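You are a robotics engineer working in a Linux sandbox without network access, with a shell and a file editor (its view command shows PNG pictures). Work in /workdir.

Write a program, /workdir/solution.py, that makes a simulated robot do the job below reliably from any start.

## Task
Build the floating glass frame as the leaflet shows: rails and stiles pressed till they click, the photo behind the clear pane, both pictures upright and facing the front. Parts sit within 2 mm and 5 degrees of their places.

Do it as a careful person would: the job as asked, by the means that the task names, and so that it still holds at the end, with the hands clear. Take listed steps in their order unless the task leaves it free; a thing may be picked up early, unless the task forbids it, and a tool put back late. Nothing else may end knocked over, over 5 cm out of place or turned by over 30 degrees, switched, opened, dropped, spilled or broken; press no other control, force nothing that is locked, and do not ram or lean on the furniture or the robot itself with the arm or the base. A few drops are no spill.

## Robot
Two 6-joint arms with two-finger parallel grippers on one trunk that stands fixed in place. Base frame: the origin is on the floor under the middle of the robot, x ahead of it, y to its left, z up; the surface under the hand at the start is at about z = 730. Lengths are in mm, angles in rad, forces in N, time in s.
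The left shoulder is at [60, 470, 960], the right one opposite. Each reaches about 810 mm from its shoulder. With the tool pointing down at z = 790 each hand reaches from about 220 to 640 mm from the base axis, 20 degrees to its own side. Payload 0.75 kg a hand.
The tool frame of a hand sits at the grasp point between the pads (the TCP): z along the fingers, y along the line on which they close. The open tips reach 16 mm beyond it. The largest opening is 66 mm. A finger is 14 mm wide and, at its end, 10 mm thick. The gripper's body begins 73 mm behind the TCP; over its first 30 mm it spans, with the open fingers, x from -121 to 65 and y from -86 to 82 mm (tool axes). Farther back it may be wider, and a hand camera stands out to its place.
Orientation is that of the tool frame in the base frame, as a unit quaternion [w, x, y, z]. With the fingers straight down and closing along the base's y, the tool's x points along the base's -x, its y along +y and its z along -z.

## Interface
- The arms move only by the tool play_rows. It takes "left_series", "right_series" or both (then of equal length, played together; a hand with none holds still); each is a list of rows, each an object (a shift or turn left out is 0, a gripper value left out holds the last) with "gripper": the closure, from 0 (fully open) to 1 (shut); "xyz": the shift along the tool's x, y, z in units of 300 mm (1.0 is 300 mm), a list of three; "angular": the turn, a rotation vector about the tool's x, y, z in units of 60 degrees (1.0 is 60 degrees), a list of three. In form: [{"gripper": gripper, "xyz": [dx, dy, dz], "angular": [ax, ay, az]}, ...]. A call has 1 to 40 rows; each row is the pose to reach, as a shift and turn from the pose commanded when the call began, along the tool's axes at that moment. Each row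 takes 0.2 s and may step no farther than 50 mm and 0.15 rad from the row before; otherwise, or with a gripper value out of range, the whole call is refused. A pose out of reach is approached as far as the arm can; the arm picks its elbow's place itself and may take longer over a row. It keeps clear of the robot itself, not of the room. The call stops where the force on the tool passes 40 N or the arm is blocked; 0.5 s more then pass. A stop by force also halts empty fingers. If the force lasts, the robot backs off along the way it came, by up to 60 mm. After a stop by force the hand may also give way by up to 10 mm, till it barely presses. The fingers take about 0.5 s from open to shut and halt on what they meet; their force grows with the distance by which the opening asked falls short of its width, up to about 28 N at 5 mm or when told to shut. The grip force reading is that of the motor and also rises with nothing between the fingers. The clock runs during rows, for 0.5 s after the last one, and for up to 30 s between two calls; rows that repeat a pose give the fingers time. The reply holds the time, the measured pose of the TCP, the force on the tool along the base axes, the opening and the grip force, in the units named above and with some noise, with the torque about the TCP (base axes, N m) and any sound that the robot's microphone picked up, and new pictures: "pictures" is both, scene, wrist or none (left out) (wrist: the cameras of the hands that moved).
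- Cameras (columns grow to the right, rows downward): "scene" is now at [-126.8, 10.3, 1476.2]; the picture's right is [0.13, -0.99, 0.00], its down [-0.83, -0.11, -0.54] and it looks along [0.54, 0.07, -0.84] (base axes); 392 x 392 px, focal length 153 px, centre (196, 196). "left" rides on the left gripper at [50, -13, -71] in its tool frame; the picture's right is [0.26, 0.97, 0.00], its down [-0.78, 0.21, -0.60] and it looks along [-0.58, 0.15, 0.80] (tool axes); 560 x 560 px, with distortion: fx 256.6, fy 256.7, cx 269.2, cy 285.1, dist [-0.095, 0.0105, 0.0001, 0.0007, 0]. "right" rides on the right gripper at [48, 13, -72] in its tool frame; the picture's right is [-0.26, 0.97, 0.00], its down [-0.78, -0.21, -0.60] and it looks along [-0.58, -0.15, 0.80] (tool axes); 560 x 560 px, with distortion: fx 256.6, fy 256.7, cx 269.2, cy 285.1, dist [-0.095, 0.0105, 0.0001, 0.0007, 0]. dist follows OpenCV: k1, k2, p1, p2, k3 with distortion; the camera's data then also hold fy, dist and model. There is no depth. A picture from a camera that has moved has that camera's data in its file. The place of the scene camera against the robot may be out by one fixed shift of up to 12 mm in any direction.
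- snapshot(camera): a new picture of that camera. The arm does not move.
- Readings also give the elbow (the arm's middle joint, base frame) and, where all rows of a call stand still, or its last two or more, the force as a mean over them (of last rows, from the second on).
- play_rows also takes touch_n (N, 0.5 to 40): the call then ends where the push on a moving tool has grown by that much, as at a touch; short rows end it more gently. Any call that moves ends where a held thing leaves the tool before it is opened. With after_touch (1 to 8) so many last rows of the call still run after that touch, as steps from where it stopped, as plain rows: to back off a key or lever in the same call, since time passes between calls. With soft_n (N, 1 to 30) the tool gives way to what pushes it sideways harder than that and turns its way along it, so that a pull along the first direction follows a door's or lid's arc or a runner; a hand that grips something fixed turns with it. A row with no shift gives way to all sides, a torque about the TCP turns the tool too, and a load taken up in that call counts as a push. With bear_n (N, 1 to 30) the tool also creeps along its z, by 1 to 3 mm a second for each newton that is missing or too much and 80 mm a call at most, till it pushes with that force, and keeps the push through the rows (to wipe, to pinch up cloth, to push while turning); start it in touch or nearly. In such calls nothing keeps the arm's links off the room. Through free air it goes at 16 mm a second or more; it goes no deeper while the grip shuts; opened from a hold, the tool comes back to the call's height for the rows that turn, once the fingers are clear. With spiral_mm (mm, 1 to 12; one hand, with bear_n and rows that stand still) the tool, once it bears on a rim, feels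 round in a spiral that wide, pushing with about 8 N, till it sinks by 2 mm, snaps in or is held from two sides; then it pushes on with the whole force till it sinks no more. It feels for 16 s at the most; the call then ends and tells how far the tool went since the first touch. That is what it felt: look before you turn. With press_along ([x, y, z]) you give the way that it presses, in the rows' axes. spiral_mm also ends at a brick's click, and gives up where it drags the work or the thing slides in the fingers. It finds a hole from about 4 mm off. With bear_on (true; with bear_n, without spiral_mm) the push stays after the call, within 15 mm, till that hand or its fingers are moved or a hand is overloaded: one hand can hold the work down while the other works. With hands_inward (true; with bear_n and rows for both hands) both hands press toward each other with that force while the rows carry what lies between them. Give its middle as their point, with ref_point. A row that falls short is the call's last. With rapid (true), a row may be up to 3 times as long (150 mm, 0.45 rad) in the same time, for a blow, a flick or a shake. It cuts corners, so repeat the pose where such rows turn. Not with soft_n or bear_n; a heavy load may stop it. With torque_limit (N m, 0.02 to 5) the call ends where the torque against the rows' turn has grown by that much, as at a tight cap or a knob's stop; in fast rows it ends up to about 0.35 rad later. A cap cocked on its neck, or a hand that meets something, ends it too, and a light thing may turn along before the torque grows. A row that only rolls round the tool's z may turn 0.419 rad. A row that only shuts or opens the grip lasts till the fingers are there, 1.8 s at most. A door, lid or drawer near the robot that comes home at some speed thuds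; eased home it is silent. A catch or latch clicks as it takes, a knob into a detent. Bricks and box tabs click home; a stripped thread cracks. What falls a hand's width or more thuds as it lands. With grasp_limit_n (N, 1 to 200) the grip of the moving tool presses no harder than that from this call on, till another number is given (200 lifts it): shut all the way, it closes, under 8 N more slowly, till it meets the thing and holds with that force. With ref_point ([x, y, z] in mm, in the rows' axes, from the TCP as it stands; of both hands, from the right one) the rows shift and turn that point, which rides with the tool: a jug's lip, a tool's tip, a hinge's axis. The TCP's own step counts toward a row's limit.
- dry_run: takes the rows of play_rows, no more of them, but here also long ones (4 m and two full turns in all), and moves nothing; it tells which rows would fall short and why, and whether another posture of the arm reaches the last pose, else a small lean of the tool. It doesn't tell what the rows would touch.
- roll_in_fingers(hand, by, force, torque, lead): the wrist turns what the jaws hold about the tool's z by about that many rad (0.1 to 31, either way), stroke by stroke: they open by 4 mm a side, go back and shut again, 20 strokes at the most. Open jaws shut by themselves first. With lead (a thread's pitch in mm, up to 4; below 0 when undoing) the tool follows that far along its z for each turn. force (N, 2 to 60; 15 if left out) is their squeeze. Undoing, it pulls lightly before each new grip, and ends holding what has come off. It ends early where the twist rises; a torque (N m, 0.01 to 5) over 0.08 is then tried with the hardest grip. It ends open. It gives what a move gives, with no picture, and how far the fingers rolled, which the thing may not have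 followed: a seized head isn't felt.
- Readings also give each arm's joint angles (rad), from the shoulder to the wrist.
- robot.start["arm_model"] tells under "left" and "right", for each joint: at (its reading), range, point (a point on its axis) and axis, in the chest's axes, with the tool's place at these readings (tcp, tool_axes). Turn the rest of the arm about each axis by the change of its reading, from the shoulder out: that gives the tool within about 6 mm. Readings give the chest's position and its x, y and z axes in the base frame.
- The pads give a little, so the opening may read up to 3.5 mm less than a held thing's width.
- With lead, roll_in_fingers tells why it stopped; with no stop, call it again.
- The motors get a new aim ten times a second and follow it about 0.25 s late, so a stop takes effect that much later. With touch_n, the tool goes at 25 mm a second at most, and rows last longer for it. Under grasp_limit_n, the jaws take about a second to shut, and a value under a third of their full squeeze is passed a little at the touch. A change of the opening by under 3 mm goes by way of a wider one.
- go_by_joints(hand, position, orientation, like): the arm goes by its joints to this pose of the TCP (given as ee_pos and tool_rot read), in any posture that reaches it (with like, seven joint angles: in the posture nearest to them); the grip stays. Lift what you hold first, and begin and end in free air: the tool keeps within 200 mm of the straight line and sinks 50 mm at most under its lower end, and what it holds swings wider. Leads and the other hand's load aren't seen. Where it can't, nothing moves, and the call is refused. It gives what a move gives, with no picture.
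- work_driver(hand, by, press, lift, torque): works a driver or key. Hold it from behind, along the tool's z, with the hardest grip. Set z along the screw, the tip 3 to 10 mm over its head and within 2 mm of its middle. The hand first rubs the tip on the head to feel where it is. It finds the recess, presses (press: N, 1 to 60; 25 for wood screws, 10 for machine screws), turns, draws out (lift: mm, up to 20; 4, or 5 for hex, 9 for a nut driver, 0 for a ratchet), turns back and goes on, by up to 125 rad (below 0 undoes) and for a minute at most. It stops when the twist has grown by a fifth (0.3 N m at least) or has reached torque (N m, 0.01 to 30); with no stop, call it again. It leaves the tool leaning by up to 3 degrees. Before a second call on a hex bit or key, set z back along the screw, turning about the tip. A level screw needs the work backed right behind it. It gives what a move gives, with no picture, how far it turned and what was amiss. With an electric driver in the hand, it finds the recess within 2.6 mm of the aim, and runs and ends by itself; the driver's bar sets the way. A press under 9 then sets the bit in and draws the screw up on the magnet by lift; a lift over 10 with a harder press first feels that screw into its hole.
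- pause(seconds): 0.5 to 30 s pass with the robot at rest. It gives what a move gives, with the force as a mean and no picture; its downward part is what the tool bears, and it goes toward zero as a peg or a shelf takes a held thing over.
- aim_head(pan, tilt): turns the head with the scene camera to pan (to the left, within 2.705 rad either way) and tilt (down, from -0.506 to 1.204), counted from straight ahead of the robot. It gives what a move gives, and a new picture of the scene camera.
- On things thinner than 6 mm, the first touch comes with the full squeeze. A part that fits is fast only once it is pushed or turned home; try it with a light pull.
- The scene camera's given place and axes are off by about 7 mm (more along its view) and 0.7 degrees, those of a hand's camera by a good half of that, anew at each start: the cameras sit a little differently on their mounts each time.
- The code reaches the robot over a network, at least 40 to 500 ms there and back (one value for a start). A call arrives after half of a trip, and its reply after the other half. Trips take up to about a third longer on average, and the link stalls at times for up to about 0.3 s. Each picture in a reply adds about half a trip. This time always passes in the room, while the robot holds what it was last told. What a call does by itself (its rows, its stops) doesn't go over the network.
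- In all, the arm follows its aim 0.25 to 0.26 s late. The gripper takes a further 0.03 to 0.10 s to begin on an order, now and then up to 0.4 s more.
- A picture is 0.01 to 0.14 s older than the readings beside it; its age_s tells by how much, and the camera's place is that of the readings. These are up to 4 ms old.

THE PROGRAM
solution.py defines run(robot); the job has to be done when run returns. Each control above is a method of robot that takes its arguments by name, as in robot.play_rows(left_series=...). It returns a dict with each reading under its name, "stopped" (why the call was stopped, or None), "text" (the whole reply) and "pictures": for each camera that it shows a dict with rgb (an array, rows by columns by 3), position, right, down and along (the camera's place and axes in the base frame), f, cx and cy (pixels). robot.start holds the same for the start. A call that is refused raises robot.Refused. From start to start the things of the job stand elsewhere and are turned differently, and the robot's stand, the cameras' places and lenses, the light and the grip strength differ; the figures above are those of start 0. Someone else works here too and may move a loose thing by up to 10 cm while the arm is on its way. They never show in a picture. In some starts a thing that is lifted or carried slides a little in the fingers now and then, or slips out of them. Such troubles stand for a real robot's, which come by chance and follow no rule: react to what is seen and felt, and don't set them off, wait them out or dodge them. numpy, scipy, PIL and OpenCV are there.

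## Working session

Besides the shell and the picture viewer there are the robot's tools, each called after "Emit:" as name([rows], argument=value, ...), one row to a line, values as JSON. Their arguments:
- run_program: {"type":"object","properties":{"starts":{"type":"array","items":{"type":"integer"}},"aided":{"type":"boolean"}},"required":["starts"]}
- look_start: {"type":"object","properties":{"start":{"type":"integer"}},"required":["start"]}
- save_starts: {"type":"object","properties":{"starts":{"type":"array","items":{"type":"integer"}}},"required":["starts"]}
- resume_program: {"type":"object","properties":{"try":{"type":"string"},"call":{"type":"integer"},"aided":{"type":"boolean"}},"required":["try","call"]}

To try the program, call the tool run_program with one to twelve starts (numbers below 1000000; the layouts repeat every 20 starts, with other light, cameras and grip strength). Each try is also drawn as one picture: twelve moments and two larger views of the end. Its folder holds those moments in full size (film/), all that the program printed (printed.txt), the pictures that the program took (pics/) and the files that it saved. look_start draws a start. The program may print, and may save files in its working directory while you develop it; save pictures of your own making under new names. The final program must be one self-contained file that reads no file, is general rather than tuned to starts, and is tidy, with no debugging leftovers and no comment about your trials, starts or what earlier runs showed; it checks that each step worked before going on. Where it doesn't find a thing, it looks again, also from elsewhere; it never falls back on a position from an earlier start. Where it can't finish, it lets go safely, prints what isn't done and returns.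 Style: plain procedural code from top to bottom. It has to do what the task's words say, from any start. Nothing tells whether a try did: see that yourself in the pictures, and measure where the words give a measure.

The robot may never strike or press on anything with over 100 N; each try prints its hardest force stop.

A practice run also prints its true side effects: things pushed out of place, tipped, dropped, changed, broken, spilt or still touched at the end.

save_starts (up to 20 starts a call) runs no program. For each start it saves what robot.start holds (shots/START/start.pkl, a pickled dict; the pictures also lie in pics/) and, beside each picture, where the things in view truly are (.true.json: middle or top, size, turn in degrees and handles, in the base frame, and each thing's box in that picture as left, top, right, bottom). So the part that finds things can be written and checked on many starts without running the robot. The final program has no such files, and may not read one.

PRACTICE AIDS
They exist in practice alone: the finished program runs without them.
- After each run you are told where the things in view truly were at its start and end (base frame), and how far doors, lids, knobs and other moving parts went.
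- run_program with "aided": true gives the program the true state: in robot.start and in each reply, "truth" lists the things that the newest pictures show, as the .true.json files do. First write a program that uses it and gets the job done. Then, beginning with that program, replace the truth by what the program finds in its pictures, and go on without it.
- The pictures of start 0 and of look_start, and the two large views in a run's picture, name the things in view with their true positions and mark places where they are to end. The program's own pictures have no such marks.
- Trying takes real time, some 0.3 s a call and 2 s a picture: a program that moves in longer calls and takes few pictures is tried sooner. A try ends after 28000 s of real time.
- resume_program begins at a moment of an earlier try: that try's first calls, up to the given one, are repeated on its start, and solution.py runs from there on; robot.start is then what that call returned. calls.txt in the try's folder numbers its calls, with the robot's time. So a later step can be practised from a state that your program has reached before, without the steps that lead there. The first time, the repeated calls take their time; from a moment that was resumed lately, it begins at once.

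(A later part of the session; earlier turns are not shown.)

```bash
cd /workdir; cat src/5see.py
```

```text
# ---------------------------------------------------------------- looking


def calibrate_camera(hand, picture):
    """Where the camera truly sits on the hand, from the two fingers in its picture."""
    fingers = [node(shift(y=side * ARM[hand]["opening"] / 2), form=finger_shape(side)) for side in (-1, 1)]
    s = -1 if hand == "left" else 1
    axes = {"right": [-s * .256, .967, 0], "down": [-.776, -s * .205, -.598], "along": [-.577, -s * .153, .802]}
    camera = node(camera_pose({"position": [48.4, s * 12.9, -72.1], **axes}), spread((5, 5, 7), .3))
    best_fit([make_view(picture, camera)], fingers, [camera], lambda c: c[:, 0].sum() > .75 * c[:, 1].sum(),
             (1, 1, 1, 1.3, 1.3, 1.6))
    ARM[hand]["camera"] = node(camera["T"], parent=ARM[hand]["tool"])
    ARM[hand]["view"] = make_view(picture, ARM[hand]["camera"])


def robot_nodes():
    """The robot, as things that hide others."""
    nodes = [node(np.eye(4), form=shape([(s, HAND) for s in surroundings()[:4]]))]
    for hand, arm in ARM.items():
        links = [apply(inv(tool(hand)), solid) for solid in arm_solids(hand, arm["q"])[:2]]
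        nodes.append(node(np.eye(4), None, arm["tool"],
                          shape([(s, HAND) for s in hand_solids(arm["opening"], 1.5) + links])))
    return nodes


def on_table(mm, degrees, T=np.eye(4)):
    """Covariance of the pose of a thing that may slide and turn on the table."""
    return spread((mm, mm, .01), (.002, .002, degrees), T)


def loosen(name, mm, degrees):
    """Allow for a thing having moved: anyhow in a hand, else on the table, along with what it stands in."""
    if holder(name):
        THING[name]["cov"] = THING[name]["cov"] + spread(mm, degrees)
    else:
        base = chain(THING[name])[0]
        base["cov"] = base["cov"] + on_table(mm, degrees, base["T"])


def lodge(thing, parent, home, mm, degrees):
    """Let a thing stand in a stand or a seat, which keeps it within some mm and degrees of a pose on its parent."""
    slack = spread(mm, degrees)
    thing.update(T=home, cov=slack, parent=parent, home=home, slack=slack)
    return thing


def in_stand(name, board):
    return lodge(node(None, form=SHAPES[name]), board, shift(*STANDS[name], 4) @ turn(Y, -1.2), (.7, 1, .3), (.1, .7, .3))


def age(name):
    """Trust a thing's pose a little less than after the last look; a lodged thing is drawn to its home."""
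    thing = THING[name]
    if holder(name) or thing["parent"] is None:
        loosen(name, *((.3, .3) if holder(name) else (.02, .01) if name == "plinth" else (.3, .15)))
    else:
        thing["T"] = thing["home"] @ from_twist(.8 * twist(inv(thing["home"]) @ thing["T"]))
        thing["cov"] = .64 * thing["cov"] + .36 * thing["slack"]


def shows(count):
    """Whether enough of a thing's expected edge points were found, also of those that tell its place lengthwise."""
    return count[0] >= max(15, .5 * count[1]) and count[3] >= min(.45 * count[4] - 3, 20)


def merit(counts):
    return 3 * counts[:, 0].sum() - 2 * counts[:, 1].sum()


def snapshots(hands):
    for hand in hands:
        ARM[hand]["view"] = make_view(call("snapshot", camera=hand)["pictures"][hand], ARM[hand]["camera"])
    return [ARM[hand]["view"] for hand in hands]


def interpret(views, wanted=()):
    """Fit arms and things to the views. Returns, by name, the found and the expected edge points of each thing."""
    names = list(THING)
    before = {name: save([THING[name]]) for name in names}
    for name in names:
        age(name)
    priors = {hand: predict_tool(hand) for hand in HANDS}
    free = [ARM[hand]["tool"] for hand in HANDS] + list(THING.values())

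    def good(counts):
        return shows(counts.sum(0)) and all(shows(counts[names.index(name)]) for name in wanted)

    counts = best_fit(views, list(THING.values()) + robot_nodes(), free, good, (1, 1.5, 2.5, 4))
    for name, count in zip(names, counts):
        near = min(apart(where(view["node"]), where(THING[name]))[0] for view in views) < 380
        if not (shows(count) and (near or name in [*wanted, "board"])):
            restore(before[name])
    for hand in HANDS:
        if shows(counts.sum(0)) and counts[:, 0].sum() > 60:
            learn_arm(hand, *priors[hand])
        take_reading(hand)
    return dict(zip(names, counts))


def look(hands, wanted=()):
    """Take new pictures with these hands. Returns whether they show the wanted things where they were expected."""
    counts = interpret(snapshots(hands), wanted)
    return all(shows(counts[name]) for name in wanted)


def dark_patches(view, hiding, region, size, patch, colour, count, least):
    """Poses of the rectangles of a given size that stand out darkest in a colour in a level region, best first."""
    cell = 4
    xs, ys = (np.arange(-s / 2, s / 2, cell) for s in size)
    grid = np.stack([*np.meshgrid(xs, ys, indexing="ij"), np.zeros((len(xs), len(ys)))], axis=2)
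    points = apply(region, grid.reshape(-1, 3))
    pixels = project(view, apply(inv(where(view["node"])), points)).reshape(len(xs), len(ys), 2).astype(np.float32)
    light = cv2.remap(np.log(view["image"]) @ np.float32(colour), pixels, None, cv2.INTER_LINEAR)
    seen = in_sight(view, hiding, points).reshape(light.shape)
    if seen.sum() < 100:
        return []
    light[~seen] = np.median(light[seen])
    half = int(np.hypot(*patch) / 2 + 24) // cell
    offsets = np.stack(np.mgrid[-half:half + 1, -half:half + 1], axis=2) * cell
    yaws, scores = np.arange(-90, 90, 5), []
    for yaw in yaws:
        local = offsets @ turn(Z, yaw)[:2, :2]
        beyond = (np.abs(local) - np.divide(patch, 2)).max(2)
        rim = (beyond > 6) & (beyond < 22)
        inside, *sides = (cv2.filter2D(light, -1, (m / m.sum()).astype(np.float32))
                          for m in (beyond < 0, rim & (local[..., 0] > 0), rim & (local[..., 0] < 0)))
        scores.append((np.min(sides, axis=0) + np.mean(sides, axis=0)) / 2 - inside)
    best, turned = np.max(scores, axis=0), np.argmax(scores, axis=0)
    found = []
    while len(found) < count and best.max() > least:
        at = np.unravel_index(best.argmax(), best.shape)
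        T = pose(grid[at]) @ turn(Z, yaws[turned[at]])
        found.append(region @ T)
        best[(np.abs(apply(inv(T), grid)[..., :2]) < np.multiply(patch, .8) + 6).all(2)] = 0
    return found


def find_kit(view):
    """Find the plinth and the board with its stands in a view of the scene camera."""
    hiding, top, tries = robot_nodes(), BOARD_TOP + PLINTH_HEIGHT, []
    for T in dark_patches(view, hiding, shift(520, 0, top), (640, 1000), (110, 220), (-1, 2.5, -1), 3, .1) * 2:
        kit = {"plinth": node(T, spread((8, 8, 6), (.3, .3, 3)), form=SHAPES["plinth"])}
        kit["board"] = node(shift(-50, 0, -PLINTH_HEIGHT), spread((15, 15, .1), (0, 0, 1.5)), kit["plinth"],
                            SHAPES["board"])
        kit.update({name: in_stand(name, kit["board"]) for name in STANDS})
        counts = fit([view], list(kit.values()) + hiding, [kit["plinth"], kit["board"]])
        tries.append((merit(counts), shows(counts[0]), kit))
    _, found, kit = max(tries, key=lambda t: t[0], default=(0, False, None))
    if found:
        kit["plinth"].update(T=levelled(kit["plinth"]["T"], shift(z=top)), cov=on_table(.05, .02))
        kit["board"].update(T=levelled(where(kit["board"]), shift(z=BOARD_TOP)), parent=None, cov=on_table(6, 1))
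        THING.update(kit)
    return found


def black_patches(view):
    """Where a view shows what may be rails or stiles lying on the board, other than those that are known."""
    region, hiding = where(THING["board"]) @ shift(z=14), list(THING.values()) + robot_nodes()
    known = body([s for name in THING if name != "board" for s in bulk(name)] + bulk("board")[1:])[0]
    return [T for T in dark_patches(view, hiding, region, (360, 810), (30, 134), (1, .5, -.5), 6, .45)
            if distance(T[None, :3, 3], known) > 20]


def end_match(view, stile, others):
    """How well the colours around a stile's two ends agree with its tenon and dowel, from 0 to 2."""
    camera, score = where(view["node"]), 0
    grid = np.mgrid[-15:16, -15:16].reshape(2, -1).T
    for end in apply(where(stile), [[0, 0, -6], [0, 0, STILE_LENGTH + 5]]):
        points = end + grid @ camera[:3, :2].T
        pixels = project(view, apply(inv(camera), points)).astype(np.float32)
        material = cast([stile] + others, camera[:3, 3], unit(points - camera[:3, 3]))[1].reshape(31, 31)
        light = cv2.erode(np.isin(material, (PALE, BOARD, UNKNOWN)).astype(np.uint8), np.ones((5, 5)))
        used = (light.ravel() > 0) & in_picture(view, pixels)
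        pale = cv2.GaussianBlur((material == PALE).astype(float), (0, 0), 1).ravel()[used]
        if pale.sum() > 8:
            colour = np.log(cv2.remap(view["image"], pixels[None], None, cv2.INTER_LINEAR)[0][used])
            terms = np.c_[colour, grid[used], np.ones(len(pale))]
            score += 1 - np.var(terms @ np.linalg.lstsq(terms, pale, rcond=None)[0] - pale) / np.var(pale)
    return score


def lay(view, others, patch, form, lie=np.eye(4)):
    """A black part fitted to a patch on the board, starting from several turns, and the counts of its edge points."""
    tries = []
    for yaw in (0, -6, 6, 0):
        T = patch @ shift(z=-14) @ turn(Z, yaw) @ lie
        part = node(T, spread((6, 6, .4), (.3, .3, 3), T), form=form)
        count = fit([view], [part] + others, [part])[0] + 1e-3
        tries.append((merit(count[None]), node(levelled(part["T"], T), on_table(1, .5, part["T"]), form=form), count))
        if count[0] > .9 * count[1]:
            break
    return max(tries, key=lambda t: t[0])[1:]


def identify(view, patch):
    """Which of the unknown black parts lies at a patch: its name and node, or None where the view leaves a doubt."""
    others = list(THING.values()) + robot_nodes()
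    if in_sight(view, others, apply(patch, box(-10, 10, -74, 74, 0, 10))).sum() < 7:
        return None
    if "bottom rail" not in THING:
        rail, (found, _, possible, _, _) = lay(view, others, patch, SHAPES["bottom rail"])
        if found > max(80, .8 * possible):
            return "bottom rail", rail
        if found > .65 * possible and all(name in THING for name in STILES):
            return None
    for name in [name for name in STILES if name not in THING][:1]:
        for lie in STILE_LIES[:1 + ("bottom rail" in THING)]:
            stile, (found, expected, *_) = lay(view, others, patch, STILE, lie)
            flipped = node(stile["T"] @ shift(z=STILE_LENGTH) @ turn(Y, 180), stile["cov"], form=STILE)
            matches = [end_match(view, guess, others) for guess in (stile, flipped)]
            if found > .75 * expected and max(matches) > 1.1 and abs(matches[0] - matches[1]) > .3:
                return name, (stile, flipped)[int(np.argmax(matches))]
    if "top rail" not in THING and all(name in THING for name in STILES):    # it has no marks of its own
        rail, (found, expected, *_) = lay(view, others, patch, SHAPES["top rail"])
        if found > max(50, .8 * expected):
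            return "top rail", rail
    return None


def view_from(hand, T):
    """The view that the hand's camera would have with the tool at T, and the hand that would be in it."""
    base = node(T, spread(2, .7))
    return ({**ARM[hand]["view"], "node": node(ARM[hand]["camera"]["T"], parent=base)},
            node(np.eye(4), None, base, ARM[hand]["open hand"]))


def go_and_face(hand, spot, distances, worth, extra=()):
    """Take an empty hand to where its camera gets the view of a spot that is worth the most."""
    if ARM[hand]["opening"] < 60:
        set_grip(hand, 66)
    mover, world = body(carried(hand)), obstacles(hand, extra=extra)
    candidates = []
    for _ in range(4000):
        T = pose(spot) @ aim(RNG.uniform(-180, 180), RNG.uniform(0, 85), RNG.uniform(-180, 180))
        candidates.append(posture(hand, T @ shift(RNG.uniform(-10, 60), 0, -RNG.uniform(*distances))))
    candidates = [q for q in candidates if q is not None]
    candidates.sort(key=lambda q: way_length(q, ARM[hand]["q"]) * RNG.uniform(.3, 1))
    free = list(itertools.islice((q for q in candidates if clearance(hand, q, mover, world) > 30), 70))
    if not free:
        raise Trouble(f"the {hand} hand finds no place to look from")
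    scores = [worth(*view_from(hand, frames(ARM[hand]["geometry"], q)[-1])) - way_length(q, ARM[hand]["q"]) / 5000
              for q in free]
    travel(hand, free[int(np.argmax(scores))])


def overlook(hand, patch):
    """Go to where the hand's camera shows a patch of the board whole, with what lies around it and the plinth."""
    spot = patch[:3, 3]
    whole = apply(patch, RNG.uniform(-1, 1, (80, 3)) * [28, 95, 14])
    area = spot + RNG.uniform(-1, 1, (80, 3)) * [100, 130, 0]
    anchor = apply(where(THING["plinth"]), SHAPES["plinth"]["points"][::12] * [1, 1, 0])
    hiding = list(THING.values()) + robot_nodes()[2 - HANDS.index(hand):][:1]

    def worth(view, own_hand):
        steep = -unit(spot - where(view["node"])[:3, 3])[2]
        shares = [in_sight(view, hiding + [own_hand], points).mean() for points in (whole, area, anchor)]
        return np.dot(shares, [3, 1, .4]) + steep

    go_and_face(hand, spot, (170, 260), worth)


def search_board(hints=()):
    """Find the rails and stiles that are not known, looking closely at one dark patch after the other."""
    hands = [hand for hand in HANDS if not held(hand)]
    hints = [*hints, *black_patches(scene_view())]
    for attempt in range(14):
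        if all(name in THING for name in RAILS + STILES):
            return
        board = where(THING["board"])
        hint = hints.pop(0) if hints else board @ shift(RNG.uniform(-110, 20), (250, -250, 0)[attempt % 3], 14)
        hand = min(hands, key=lambda h: apart(SHOULDERS[h], hint)[0])
        overlook(hand, hint)
        view, = snapshots([hand])
        interpret([view])
        patches = black_patches(view)
        for patch in patches + patches[::-1]:
            hints = [T for T in hints if apart(T, patch)[0] > 35]
            if any(apart(patch, pose(bulk(name)[0].mean(0)))[0] < 30 for name in THING):
                continue
            part = apart(where(view["node"]), patch)[0] < 400 and identify(view, patch)
            if part:
                THING.update([part])
            else:
                hints.append(patch)
    raise Trouble("not all rails and stiles are to be found")


def scene_view():
    picture = call("snapshot", camera="scene")["pictures"]["scene"]
    return make_view(picture, node(camera_pose(picture)))


def find_plinth():
    """Find the plinth again, with what stands on it, by fitting it to the scene camera's picture from many places."""
    view, plinth, tries = scene_view(), THING["plinth"], []
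    things, last = [thing for thing in THING.values() if chain(thing)[0] is plinth], plinth["T"]
    hiding = [THING[name] for name in STANDS if chain(THING[name])[0] is not plinth] + robot_nodes()
    for x, y in itertools.product(range(-100, 101, 25), repeat=2):
        if np.hypot(x, y) < 115:
            plinth.update(T=shift(x, y) @ last, cov=spread((9, 9, 6), (.3, .3, 4)))
            counts = fit([view], things + hiding, [plinth])
            tries.append((merit(counts[:len(things)]), levelled(plinth["T"], last)))
    plinth.update(T=max(tries, key=lambda t: t[0])[1], cov=on_table(4, 1.5))


def get_bearings(robot):
    """Calibrate the cameras and find every part."""
    ROBOT.update(robot=robot, clicks=0, setbacks=0)
    THING.clear()
    for hand in HANDS:
        ARM[hand] = {"errors": np.zeros(30), "doubt": np.diag(ARM_DOUBT ** 2), "tool": node(np.eye(4)),
                     "side": np.zeros(6), "open hand": shape([(s, HAND) for s in hand_solids(66, 1.5)])}
    note_readings(robot.start)
    for hand in HANDS:
        ARM[hand]["command"] = ARM[hand]["read"] + lead(hand, ARM[hand]["read"], np.zeros(6))
        calibrate_camera(hand, robot.start["pictures"][hand])
    view = make_view(robot.start["pictures"]["scene"], node(camera_pose(robot.start["pictures"]["scene"])))
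    for pan, tilt in ((0, 1), (.3, .85), (-.3, .85), (0, .7)):
        if find_kit(view):
            return search_board()
        for hand in HANDS:
            travel(hand, RESTING[hand])
        call("aim_head", pan=pan, tilt=tilt)
        view = scene_view()
    raise Trouble("the plinth is not to be seen")
```

```bash
cd /workdir; cat src/6act.py
```

```text
# ---------------------------------------------------------------- how the parts go in

SUPPORTS = {**dict.fromkeys(STILES, ("bottom rail",)), **dict.fromkeys((*PANES, "top rail"), STILES)}
# How far above its place a part first meets its seat, and where the fingers must let go of it.
ENTRY = {"bottom rail": POCKET_DEPTH, "top rail": DOWEL_LENGTH, "backdrop": SLOT_DEPTH,
         **dict.fromkeys(STILES, TENON_LENGTH), **dict.fromkeys(PANES, STILE_LENGTH + GROOVE_DEPTH)}
RELEASE = {"clear pane": 23}
# A corner of the end with which a part enters its seat.
FOOT = {**dict.fromkeys(RAILS, (14, 66, 0)), **dict.fromkeys(STILES, (7.8, 3.8, -TENON_LENGTH)),
        **dict.fromkeys(PANES, (1.5, 52.5, 0)), "backdrop": (2.5, 90, 0)}
# A part enters with one corner first. That corner is set in from the seat's walls along x and y (mm) while the part
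# leans toward it (degrees). It dips so far (mm) before pushes along x, along y and down (N) slide it to the walls.
TACTICS = {
    "bottom rail": {"inset": (3, 4), "lean": (5, 1.2), "dip": 2, "push": (2.5, 2.5, 2)},
    **dict.fromkeys(STILES, {"inset": (2.5, 2), "lean": (6, 9), "dip": 1, "push": (2.2, 2, 2)}),
    "photo pane": {"inset": (1.75, 2.5), "lean": (0, 8), "dip": 5, "push": (0, 1.2, 0)},
    "clear pane": {"inset": (8, 9), "lean": (0, 11), "dip": 5, "push": (1.2, 1.2, 0)},
    "top rail": {"inset": (0, 0), "lean": (0, 0), "dip": 5, "push": (0, 0, 0)},
    "backdrop": {"inset": (0, 4), "lean": (0, 4), "dip": 5, "push": (0, 1.5, 0)},
}


def leading_corner(hand, name):
    """The signs along x and y of the corner that goes in first. An arm draws a part more gently than it pushes."""
    return np.array([1 if name in PANES else -1, 1 if hand == "left" else -1])


def over(hand, name, goal, height, inset=0.0, lean=0.0):
    """A part's pose with its leading corner over a goal on the plinth, with shares of the inset and of the lean."""
    corner, tactics = leading_corner(hand, name), TACTICS[name]
    pivot = pose(goal[:3, 3] + np.multiply(FOOT[name], [*corner, 1]))
    about_y, about_x = lean * corner * tactics["lean"] * [1, -1]
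    leaning = pivot @ turn(Y, about_y) @ turn(X, about_x) @ inv(pivot)
    return where(THING["plinth"]) @ shift(*-corner * tactics["inset"] * inset, height) @ leaning @ goal


# ---------------------------------------------------------------- choosing grips

PAD = shift(4, 0, 10)    # where the fingers touch, in the tool's frame
SPARE = 18               # how much wider than a part the fingers open around it


def grips(name):
    """The ways to hold a part: what speaks against each, the tool's pose in the part's frame, and the width held."""
    if name in STILES:
        ways = [(abs(z - 28) / 25 + abs(tilt - 60) / 30, shift(z=z) @ aim(azimuth, tilt), 28 if azimuth % 180 else 18)
                for z in (24, 34, 50, 70, 100) for tilt in (55, 65, 75, 90) for azimuth in (0, 90, 180, 270)]
    elif name in RAILS:
        ways = [(abs(y) / 12 + tilt / 40, shift(0, y, 10 if name == "top rail" else 17) @ aim(azimuth, tilt), 28)
                for y in (0, -10, 10, -25, 25, -42, 42, -55, 55) for tilt in (0, 8, 15, 22, 30, 40, 48)
                for azimuth in (90, -90)]
    else:
        thick, half, top = SHAPES[name]["bulk"][0][7] * [2, 1, 1]
        ways = [(abs(y) / 25 + tilt / 60 + (depth < 10) / 2, shift(0, y, top - depth) @ aim(azimuth, tilt), thick)
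                for y in np.linspace(-.75, .75, 7) * half for tilt in (0, 20, 35, 48, 60, 72) for azimuth in (90, -90)
                for depth in {"clear pane": [5], "photo pane": [5, 12], "backdrop": [12]}[name]]
        if name == "backdrop":
            ways += [(3.5, shift(0, -side * (half - 10), z) @ aim(90 * side, tilt), thick)
                     for z in (110, 150, 190) for tilt in (60, 75, 90) for side in (1, -1)]
    return [(cost, G @ turn(Z, roll) @ inv(PAD), width) for cost, G, width in ways for roll in (0, 180)]


def scene_with(name, T, extra=()):
    """The obstacles for a hand at a part that stands at T."""
    return body(surroundings([name]) + bulk(name, T) + list(extra))


def seat_scene(name):
    """The obstacles for a hand that fits a part."""
    return body(surroundings(PANES if name in PANES else [name]))


@functools.lru_cache(maxsize=None)
def hand_bodies(opening):
    solids = hand_solids(opening)
    return body(solids[:6]), body(solids[6:])


def awkwardness(hand, poses, width, world, strict=True):
    """What speaks against taking a hand with open fingers through some tool poses; inf if it cannot be."""
    postures = []
    for T in poses:
        postures.append(posture(hand, T, 0 if strict else .1))
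        if postures[-1] is None:
            return np.inf
    fingers, palm = hand_bodies(round(width + SPARE))
    room = min(min(4 * clearance(hand, q, fingers, world), clearance(hand, q, palm, world)) for q in postures[1:])
    reach = min(np.min(postures - LOWEST), np.min(HIGHEST - postures))
    return np.inf if room < (5 if strict else -3) else max(20 - room, 0) / 8 + max(.35 - reach, 0) * 7


def taking(hand, grip, T, world):
    """The awkwardness of taking or leaving a part at T."""
    _, G, width = grip
    return awkwardness(hand, [shift(z=35) @ T @ G, T @ G, T @ G @ shift(z=-35)], width, world)


def fitting(hand, name, grip, world, strict=True):
    """The awkwardness of fitting a part with a grip, and the goal on the plinth that suits the grip best."""
    (_, G, width), options = grip, []
    for goal in [PLACES[name], PLACES[name] @ turn(Z, 180)][:1 if name in ("photo pane", "backdrop") else 2]:
        entering, leaving = over(hand, name, goal, ENTRY[name], 1, 1), over(hand, name, goal, RELEASE.get(name, 0))
        poses = [shift(z=24) @ entering @ G, entering @ G, leaving @ G, leaving @ G @ shift(z=-35)]
        options.append((awkwardness(hand, poses, width, world, strict), goal))
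    return min(options, key=lambda option: option[0])


def plan(name):
    """The hand and the grip to take a part with, and where to bring it for another grip if that is needed.

    After setbacks, chance has a say, so that another grip gets its turn."""
    giver, T = holder(name), where(THING[name])
    ways = [(hand, grip) for hand in HANDS if hand != giver for grip in grips(name)]
    here, there = scene_with(name, T, arm_solids(giver, ARM[giver]["q"]) if giver else ()), seat_scene(name)
    own = np.array([grip[0] for _, grip in ways]) + RNG.uniform(0, .7 * ROBOT["setbacks"], len(ways))
    to_take = np.array([taking(hand, grip, T, here) for hand, grip in ways])
    to_fit = own + [fitting(hand, name, grip, there)[0] for hand, grip in ways]
    best = int(np.argmin(to_take + to_fit))
    options = [(to_take[best] + to_fit[best], *ways[best], None)]
    if options[0][0] > to_fit.min() + 4 and not giver:
        first = [k for k in np.argsort(to_take + .5 * own)[:12] if to_take[k] < np.inf]
        second = [k for k in np.argsort(to_fit)[:20] if to_fit[k] < np.inf]
        for stop in itertools.islice(meeting_spots(name) if name in STANDS else free_spots(name), 120):
            world = scene_with(name, stop)
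            leaving, k = min(((to_take[k] + .5 * own[k] + taking(*ways[k], stop, world), k) for k in first),
                             default=(np.inf, 0))
            if leaving == np.inf:
                continue
            hand, grip = ways[k]
            if name in STANDS:
                world = scene_with(name, stop, arm_solids(hand, posture(hand, stop @ grip[1])))
            retaking = min((to_fit[j] + taking(*ways[j], stop, world) for j in second
                            if name not in STANDS or ways[j][0] != hand), default=np.inf)
            options.append((2 + .3 * leaving + retaking, hand, grip, stop))
    cost, hand, grip, stop = min(options, key=lambda option: option[0])
    if cost == np.inf:
        raise Trouble(f"no grip on the {name} leads to its place")
    return hand, grip, stop


def free_spots(name):
    """Random poses in which a part would lie free on the board, on the face that it lies on."""
    board, T = where(THING["board"]), where(THING[name])
    middle = bulk(name)[0].mean(0) * [1, 1, 0]
    others = body([s for other in THING if other not in (name, "board") for s in bulk(other)] + bulk("board")[1:])[0]
    for _ in range(3000):
        spot = apply(board, [RNG.uniform(-150, 50), RNG.uniform(-330, 330), 0]) * [1, 1, 0]
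        stop = pose(spot) @ turn(Z, RNG.uniform(-180, 180)) @ pose(-middle) @ T
        points = body(bulk(name, stop))[1]
        if (np.abs(apply(inv(board), points)[:, :2]) < [172, 390]).all() and distance(points, others) > 20:
            yield stop


def meeting_spots(name):
    """Random upright poses in free air in which a part may pass from one hand to the other."""
    others = body(surroundings([name]))[0]
    for _ in range(3000):
        stop = shift(*RNG.uniform([300, -100, 800], [520, 100, 1000])) @ turn(Z, RNG.uniform(-15, 15))
        if distance(body(bulk(name, stop))[1], others) > 50:
            yield stop


# ---------------------------------------------------------------- taking and leaving parts


def tool_for(name, T):
    """The tool's pose that puts a held part at T."""
    return T @ inv(THING[name]["T"])


def reachable(hand, T):
    q = posture(hand, T, .1)
    if q is None:
        raise Trouble(f"the {hand} arm does not reach")
    return q


def take_hold(hand, name, G, width):
    """Close the fingers on a part, with the tool at G in the part's frame."""
    thing, eyes = THING[name], HANDS if holder(name) else [hand]
    set_grip(hand, width + SPARE)
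    postures = [reachable(hand, where(thing) @ G @ shift(z=-back)) for back in (35, 0)]
    make_way(hand, postures)
    travel(hand, postures[0])
    loosen(name, 2, .5)
    if not look(eyes, [name]):
        raise Missing(name, "is not where it was")
    settle(hand, where(thing) @ G @ shift(z=-25), (4, 2, 4), 2)
    glide(hand, where(thing) @ G, 7)
    if look(eyes, [name]) or name in STANDS:    # a pane hardly shows edge on
        settle(hand, where(thing) @ G, (2, 1.2, 1.5))
        set_grip(hand, 0)
    if abs(ARM[hand]["opening"] + .8 - width) > min(3, width / 2):
        draw_back(hand, width + SPARE)
        raise Missing(name, "is not between the fingers")
    ARM[hand]["width"] = ARM[hand]["opening"]
    thing.update(T=inv(tool(hand)) @ where(thing), parent=ARM[hand]["tool"], cov=spread(1.5, 2))


def pick(name, hand, grip, stop):
    """Take a part from where it lies or stands, or from the other hand, and lift it clear."""
    (_, G, width), thing, giver = grip, THING[name], holder(name)
    take_hold(hand, name, G, width)
    thing["stop"] = stop
    if giver:
        draw_back(giver, width + SPARE)
    else:
        thing["origin"] = where(thing)
        glide(hand, shift(z=35) @ tool(hand), 7)
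    look_at_held(HANDS if giver else [hand], name)


def look_at_held(hands, name):
    """Find a held part in new pictures, even if it has slid between the fingers. Returns the counts of the fit."""
    thing, views = THING[name], snapshots(hands)
    for mm, degrees in ((0, 0), (3, 4), (6, 10)):
        thing["cov"] = thing["cov"] + spread((mm, 0, mm), (0, degrees, 0), thing["T"])
        counts = interpret(views, [name])
        if shows(counts[name]):
            return counts
    raise Trouble(f"the {name} does not show in the fingers")


def draw_back(hand, opening):
    """Open the fingers and draw them back from a part, till they could shut or open wide without touching it."""
    set_grip(hand, opening)
    start, world = tool(hand), obstacles(hand)
    for back in range(35, 120, 20):
        if back > 35 and posture(hand, start @ shift(z=-back), .1) is None:
            return
        glide(hand, start @ shift(z=-back), 8)
        if min(clearance(hand, ARM[hand]["q"], hand_bodies(width)[0], world) for width in (0, 33, 66)) > 6:
            return


def put_down(hand, name, stop):
    """Set a part down on the board or into its stand."""
    postures = [reachable(hand, tool_for(name, shift(z=height) @ stop)) for height in (35, 0)]
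    make_way(hand, postures)
    travel(hand, postures[0])
    look_at_held([hand], name)
    over = 23 if name in STANDS else 4
    glide(hand, tool_for(name, shift(z=over + 3) @ stop), 8)
    settle(hand, tool_for(name, shift(z=over) @ stop), (2, .6, 2) if name in STANDS else 2.5)
    glide(hand, tool_for(name, shift(z=-1) @ stop), 2, touching=True)
    THING[name] = in_stand(name, THING["board"]) if name in STANDS else node(stop, on_table(4, 2, stop), form=SHAPES[name])
    draw_back(hand, ARM[hand]["opening"] + SPARE)
    look([hand], [name])


def fetch(name):
    """Get a part into a hand, in a grip that suits its place. Returns the hand."""
    for _ in range(5):
        hand = holder(name)
        if hand and THING[name]["stop"] is None:
            return hand
        if hand and name in STANDS:
            travel(hand, reachable(hand, tool_for(name, THING[name]["stop"])))
        elif hand:
            put_down(hand, name, THING[name]["stop"])
        pick(name, *plan(name))
    raise Trouble(f"the {name} does not get into a suitable grip")
```

```bash
cd /workdir; cat src/7fit.py src/8main.py
```

```text
# ---------------------------------------------------------------- fitting parts


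def seat(name):
    """A part's goal on the plinth, moved along with the parts that it enters."""
    goal, drift = THING[name]["goal"], []
    for support in (THING[other] for other in SUPPORTS.get(name, ())):
        mouth = goal[:3, 3] + [0, support["home"][1, 3], FOOT[name][2] + ENTRY[name]]
        drift.append(apply(support["T"] @ inv(support["home"]), mouth) - mouth)
    if not drift:
        return goal
    return pose(np.mean(drift, axis=0)) @ goal @ turn(Z, np.degrees((drift[-1][0] - drift[0][0]) / 114))


def foot_corners(name):
    return np.array([(x, y, 1) for x in (-1, 1) for y in (-1, 1)]) * FOOT[name]


def foot_offsets(name):
    """How far the corners of a part's foot are from their places, along the plinth's axes, lowest first."""
    corners = foot_corners(name)
    offsets = apply(inv(where(THING["plinth"])) @ where(THING[name]), corners) - apply(seat(name), corners)
    return offsets[np.argsort(offsets[:, 2])]


def height_of(name):
    return foot_offsets(name)[:, 2].mean()


def tool_over(hand, name, height, inset=0.0, lean=0.0):
    return tool_for(name, over(hand, name, seat(name), height, inset, lean))


def levers(n, points):
    """How points that ride on a node move along the world's axes when the node moves."""
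    T = where(n)
    axes = np.broadcast_to(T[:3, :3], (len(points), 3, 3))
    return np.concatenate([axes, np.cross(apply(inv(T), points)[:, None], axes)], axis=2)


def watch(hand, name, keep_off=()):
    """Take an empty hand to where its camera tells best how a part's foot stands to what it enters."""
    loose = {other: node(where(THING[other]), spread(1.5, 1), form=SHAPES[other])
             for other in (name, *SUPPORTS.get(name, ("plinth",)))}
    built = [thing for other, thing in THING.items() if other not in loose and chain(thing)[0] is THING["plinth"]]
    hiding = [THING[other] for other in STANDS if other != name and THING[other]["parent"] is THING["board"]]
    hiding += robot_nodes()[2 - HANDS.index(hand):][:1]
    part, *supports = loose.values()
    corners = apply(part["T"], foot_corners(name))
    nearest = np.argmin([np.linalg.norm(corners - support["T"][:3, 3], axis=1) for support in supports], axis=0)
    gap = np.concatenate([levers(part, corners)] + [-levers(support, corners) * (nearest == k)[:, None, None]
                                                    for k, support in enumerate(supports)], axis=2)

    def worth(view, own_hand):
        things, free = [part, *supports, *built, *hiding, own_hand], [part, *supports, own_hand["parent"]]
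        edges = visible_edges(view, things)
        edges = {key: value[edges["plain"] & (edges["owner"] < len(loose) + len(built))] for key, value in edges.items()}
        J = edge_jacobian(view, edges, things, free)
        cov = np.linalg.inv(np.linalg.inv(joint_covariance(free)) + J.T @ (J * edge_trust(edges["line"])[:, None]))
        return -np.log(np.einsum("cij,jk,cik->", gap, cov[:-6, :-6], gap) + 8e3 * np.trace(cov[3:5, 3:5])) / 2

    go_and_face(hand, corners.mean(0), (50, 230), worth, keep_off)


def look_at_work(name, shaken=True):
    """Look at a held part with both cameras; after contact it, and the plinth, may have shifted."""
    if shaken:
        loosen(name, 1, 1.5)
        loosen("plinth", 1.2, .4)
    if not shows(look_at_held(HANDS, name)["plinth"]):
        loosen("plinth", 4, 1.5)
        if not look(HANDS, ["plinth"]):
            raise Missing("plinth", "is not where it was")


def carry_over(hand, name):
    """Carry a held part over its seat and set the other hand to watch."""
    thing = THING[name]
    cost, thing["goal"] = fitting(hand, name, (0, inv(thing["T"]), ARM[hand]["width"]), seat_scene(name), False)
    if cost == np.inf:
        raise Trouble(f"the grip on the {name} does not suit its place")
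    stages = ((ENTRY[name] + 24, 1, 1), (ENTRY[name], 1, 1), (ENTRY[name] - 6,), (RELEASE.get(name, 0),))
    postures = [angles(ARM[hand]["geometry"], tool_over(hand, name, *stage)) for stage in stages]
    make_way(hand, postures)
    travel(hand, postures[0])
    watch(OTHER[hand], name, [solid for q in postures[1:] for solid in arm_solids(hand, q)])
    look_at_work(name)


def hover(hand, name, height, aside=(0, 0)):
    """Hold a part ready to enter its seat, by small corrections in free air. Returns whether it was there already."""
    T = shift(*aside) @ tool_over(hand, name, height, 1, 1)
    aimed = apply(T @ THING[name]["T"], foot_corners(name))
    allowed = [*np.clip(np.multiply(TACTICS[name]["inset"], .4), .45, 1.5), 2] + .2 * (aimed - aimed.min(0))[:, 2:]
    for attempt in range(10):
        miss = (apply(where(THING[name]), foot_corners(name)) - aimed) @ where(THING["plinth"])[:3, :3]
        if (np.abs(miss) < allowed * (1.3 if attempt == 0 else .9 + attempt / 10)).all():
            return attempt == 0
        glide(hand, T, 3)
    return False


def press(hand, name, steps, jiggle=0.0):
    """Push a held part through its foot, in steps of (tool pose, force along the plinth's axes)."""
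    axes = where(THING["plinth"])[:3, :3]
    bear(hand, [(T, axes @ force) for T, force in steps], apply(THING[name]["T"], FOOT[name] * Z), jiggle)


def probe(hand, name):
    """Feel a part's leading corner into a narrow gap: set it down lightly, and lift and aim anew where it is held up."""
    entry = ENTRY[name]
    for attempt in range(6):
        glide(hand, tool_over(hand, name, entry - 2.5, 1, 1), 1.5, touching=True)
        reached = foot_offsets(name)[0, 2]
        if reached > entry - 4:
            glide(hand, tool_over(hand, name, max(min(reached, entry) - 3, entry - 5.5), 1, 1), 1.5, touching=True)
        if foot_offsets(name)[0, 2] < entry - 2:
            return True
        glide(hand, shift(z=6) @ tool(hand), 3)
        if attempt % 2:
            look_at_work(name)
        hover(hand, name, entry + 5, RNG.normal(0, .15 * attempt, 2))
    return False


def enter(hand, name):
    """Get a part's foot into its seat: one corner first, well inside, then slid to the walls till the rest drops in."""
    tactics, entry, corner = TACTICS[name], ENTRY[name], leading_corner(hand, name)
    clear, rest, down = entry + (11 if name in PANES else 5), entry - tactics["dip"], tactics["push"][2]
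    glide(hand, tool_over(hand, name, clear + 5, 1, 1), 5)
    for _ in range(3):
        look_at_work(name, False)
        if hover(hand, name, clear):
            break
    if down:
        heights = [*np.linspace(clear, rest, 5)[1:], rest]
        press(hand, name, [(tool_over(hand, name, z, 1, 1), -down * Z * (z == rest)) for z in heights])
    elif not probe(hand, name):
        return False
    for strength in (1, 1.6, 2.3):
        x, y = strength * corner * tactics["push"][:2]
        lower, steps = min(rest, entry - 5), []
        for t in (.35, .7, 1, 1, 1, 1) if x else ():
            steps.append((tool_over(hand, name, rest, (1 - t, 1), 1), [t * x, 0, -down]))
        for t in (.35, .7, 1, 1, 1, 1, 1) if y else ():
            steps.append((tool_over(hand, name, rest, (x == 0, 1 - t), 1), [x, t * y, -down]))
        for t in (.2, .4, .6, .8, 1, 1, 1, 1):
            steps.append((tool_over(hand, name, rest + (lower - rest) * t, (x == 0, 0), 1 - .7 * t),
                          [.7 * x, .7 * y, -down - 1.5]))
        press(hand, name, steps, 1 if down else .6)
        look_at_work(name)
        offsets = foot_offsets(name)
        if (offsets[0, :2] * corner > [1.8 if name == "clear pane" else 3.5, 2.5]).any():
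            return False
        if offsets[2, 2] < entry - 1.5:
            return True
        if not y:
            return False
    return False


def push_home(hand, name, clicks):
    """Straighten a part that has entered its seat, and push it down to its place; rails and stiles till they click."""
    end, lean, stalls, seen_at = RELEASE.get(name, 0), .3, 0, height_of(name)
    sideways = .3 * leading_corner(hand, name) * TACTICS[name]["push"][:2]
    while ROBOT["clicks"] <= clicks and stalls < 3 and (lean or height_of(name) > end + 1.5):
        height, shares = height_of(name), (.15, .3, .5, .7, .85, 1, 1, 1, 1) if lean or stalls else (.35, .7, 1, 1)
        force = [*sideways * [lean > 0 or name in PANES, lean > 0], -2 - stalls]
        steps = [(tool_over(hand, name, height + max(-8, end - height) * t, (name == "photo pane", 0), lean * (1 - t)),
                  force) for t in shares]
        press(hand, name, steps, .8 if lean or stalls else 0)
        if lean or height_of(name) > height - 1 or height_of(name) < max(seen_at - 35, end + 1.5):
            look_at_work(name)
            seen_at = height_of(name)
        lean, stalls = 0, stalls + 1 if height_of(name) > height - 1 else 0
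    if name in RAILS + STILES:
        snap_in(hand, name, 3 if name == "top rail" else clicks)    # the top rail presses every joint home
    return height_of(name) < end + 3.5


def snap_in(hand, name, clicks):
    """Press a part ever harder till more than so many clicks have been heard, or harder than any joint needs."""
    for force in (7, 11, 15, 19):
        if ROBOT["clicks"] > clicks and height_of(name) < 2.5:
            return
        press(hand, name, [(tool_over(hand, name, min(height_of(name), 1)), -force * Z)] * 6, .6)
        look_at_work(name)


def let_go(hand, name):
    """Leave a part in its seat and see that it stays there."""
    ease_off(hand)
    slack = ((.4, .4, .4), (.2, 1.5, .3)) if name == "backdrop" else ((.8, .4, .4), (.2, .6, .3)) if name in PANES \
        else ((.4, .4, .4), (.4, .4, .4))
    lodge(THING[name], THING["plinth"], THING[name]["goal"], *slack)
    draw_back(hand, ARM[hand]["width"] + SPARE)
    loosen("plinth", 1.2, .4)
    for _ in range(2):
        if look(HANDS, [name]):
            return
        watch(OTHER[hand], name)
    raise Missing(name, "does not show in its seat")


def top_offset(name):
    """How far the top of a standing part is from its place, across the part."""
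    return apply(inv(where(THING["plinth"]) @ PLACES[name]) @ where(THING[name]), SHAPES[name]["bulk"][0][7] * Z)[0]


def leave_upright(hand, name):
    """Let go of a part so that it stands upright in a slot in which it could lean; take hold again if it does."""
    G, width = inv(THING[name]["T"]), ARM[hand]["width"]
    for _ in range(4):
        for _ in range(4):
            ease_off(hand)
            look_at_work(name)
            if abs(top_offset(name)) < 1.2:
                break
            glide(hand, tool_over(hand, name, min(height_of(name), 1) - .5), 2, touching=True)
        let_go(hand, name)
        if abs(top_offset(name)) < 2.5:
            return
        take_hold(hand, name, G, width + .8)
    let_go(hand, name)
    print(f"The {name} leans a little in its slot.")


def fit_in(hand, name):
    """Put a held part into its place and let go of it."""
    carry_over(hand, name)
    for _ in range(4):
        clicks = ROBOT["clicks"]
        if (enter(hand, name) or ROBOT["clicks"] > clicks) and push_home(hand, name, clicks):
            return leave_upright(hand, name) if name == "backdrop" else let_go(hand, name)
        ease_off(hand)
        glide(hand, shift(z=ENTRY[name] + 14 - foot_offsets(name)[0, 2]) @ tool(hand), 5)
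        look_at_work(name)
    raise Trouble(f"the {name} does not go into its seat")


# ---------------------------------------------------------------- the job


def find_again(name):
    """Look for a thing that is not where it was thought to be."""
    if name == "plinth":
        for hand in HANDS:
            travel(hand, RESTING[hand])
        find_plinth()
    elif name in RAILS + STILES:
        x, y, _ = bulk(name)[0].mean(0)
        del THING[name]
        search_board([shift(x, y, BOARD_TOP + 14)])
    elif not holder(name):
        thing = THING[name] = in_stand(name, THING["board"])
        for mm in (3, 8, 16):
            hand = min(HANDS, key=lambda h: apart(SHOULDERS[h], where(thing))[0])
            overlook(hand, pose(bulk(name)[0].mean(0)))
            loosen(name, mm / 2, .5)
            thing["cov"] = thing["cov"] + spread((0, mm, 0), (0, 1.5, 0))
            if look([hand], [name]):
                thing["home"] = shift(y=thing["T"][1, 3] - thing["home"][1, 3]) @ thing["home"]
                return
        raise Trouble(f"the {name} is not to be found")


def install(name):
    """Fetch a part and fit it, starting afresh after whatever goes wrong."""
    for ROBOT["setbacks"] in range(6):
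        try:
            return fit_in(fetch(name), name)
        except Trouble as trouble:
            print(f"{trouble}; trying again")
            for hand in HANDS:
                ease_off(hand)
            if isinstance(trouble, Missing):
                find_again(trouble.name)
            elif holder(name) and name in RAILS + STILES:
                THING[name]["stop"] = THING[name]["origin"]
    raise Trouble(f"the {name} could not be fitted")


def clear_hands():
    """Put back what a hand still holds, and take both hands away from the work."""
    for hand in HANDS:
        try:
            for name in held(hand):
                put_down(hand, name, THING[name]["origin"])
            travel(hand, RESTING[hand])
        except Trouble as trouble:
            print(f"The {hand} hand stays where it is: {trouble}.")


def run(robot):
    to_do = list(PLACES)
    try:
        get_bearings(robot)
        while to_do:
            install(to_do[0])
            print(f"The {to_do.pop(0)} is in its place.")
    except Trouble as trouble:
        print(f"Giving up: {trouble}. Not fitted: {', '.join(to_do)}.")
    clear_hands()
```

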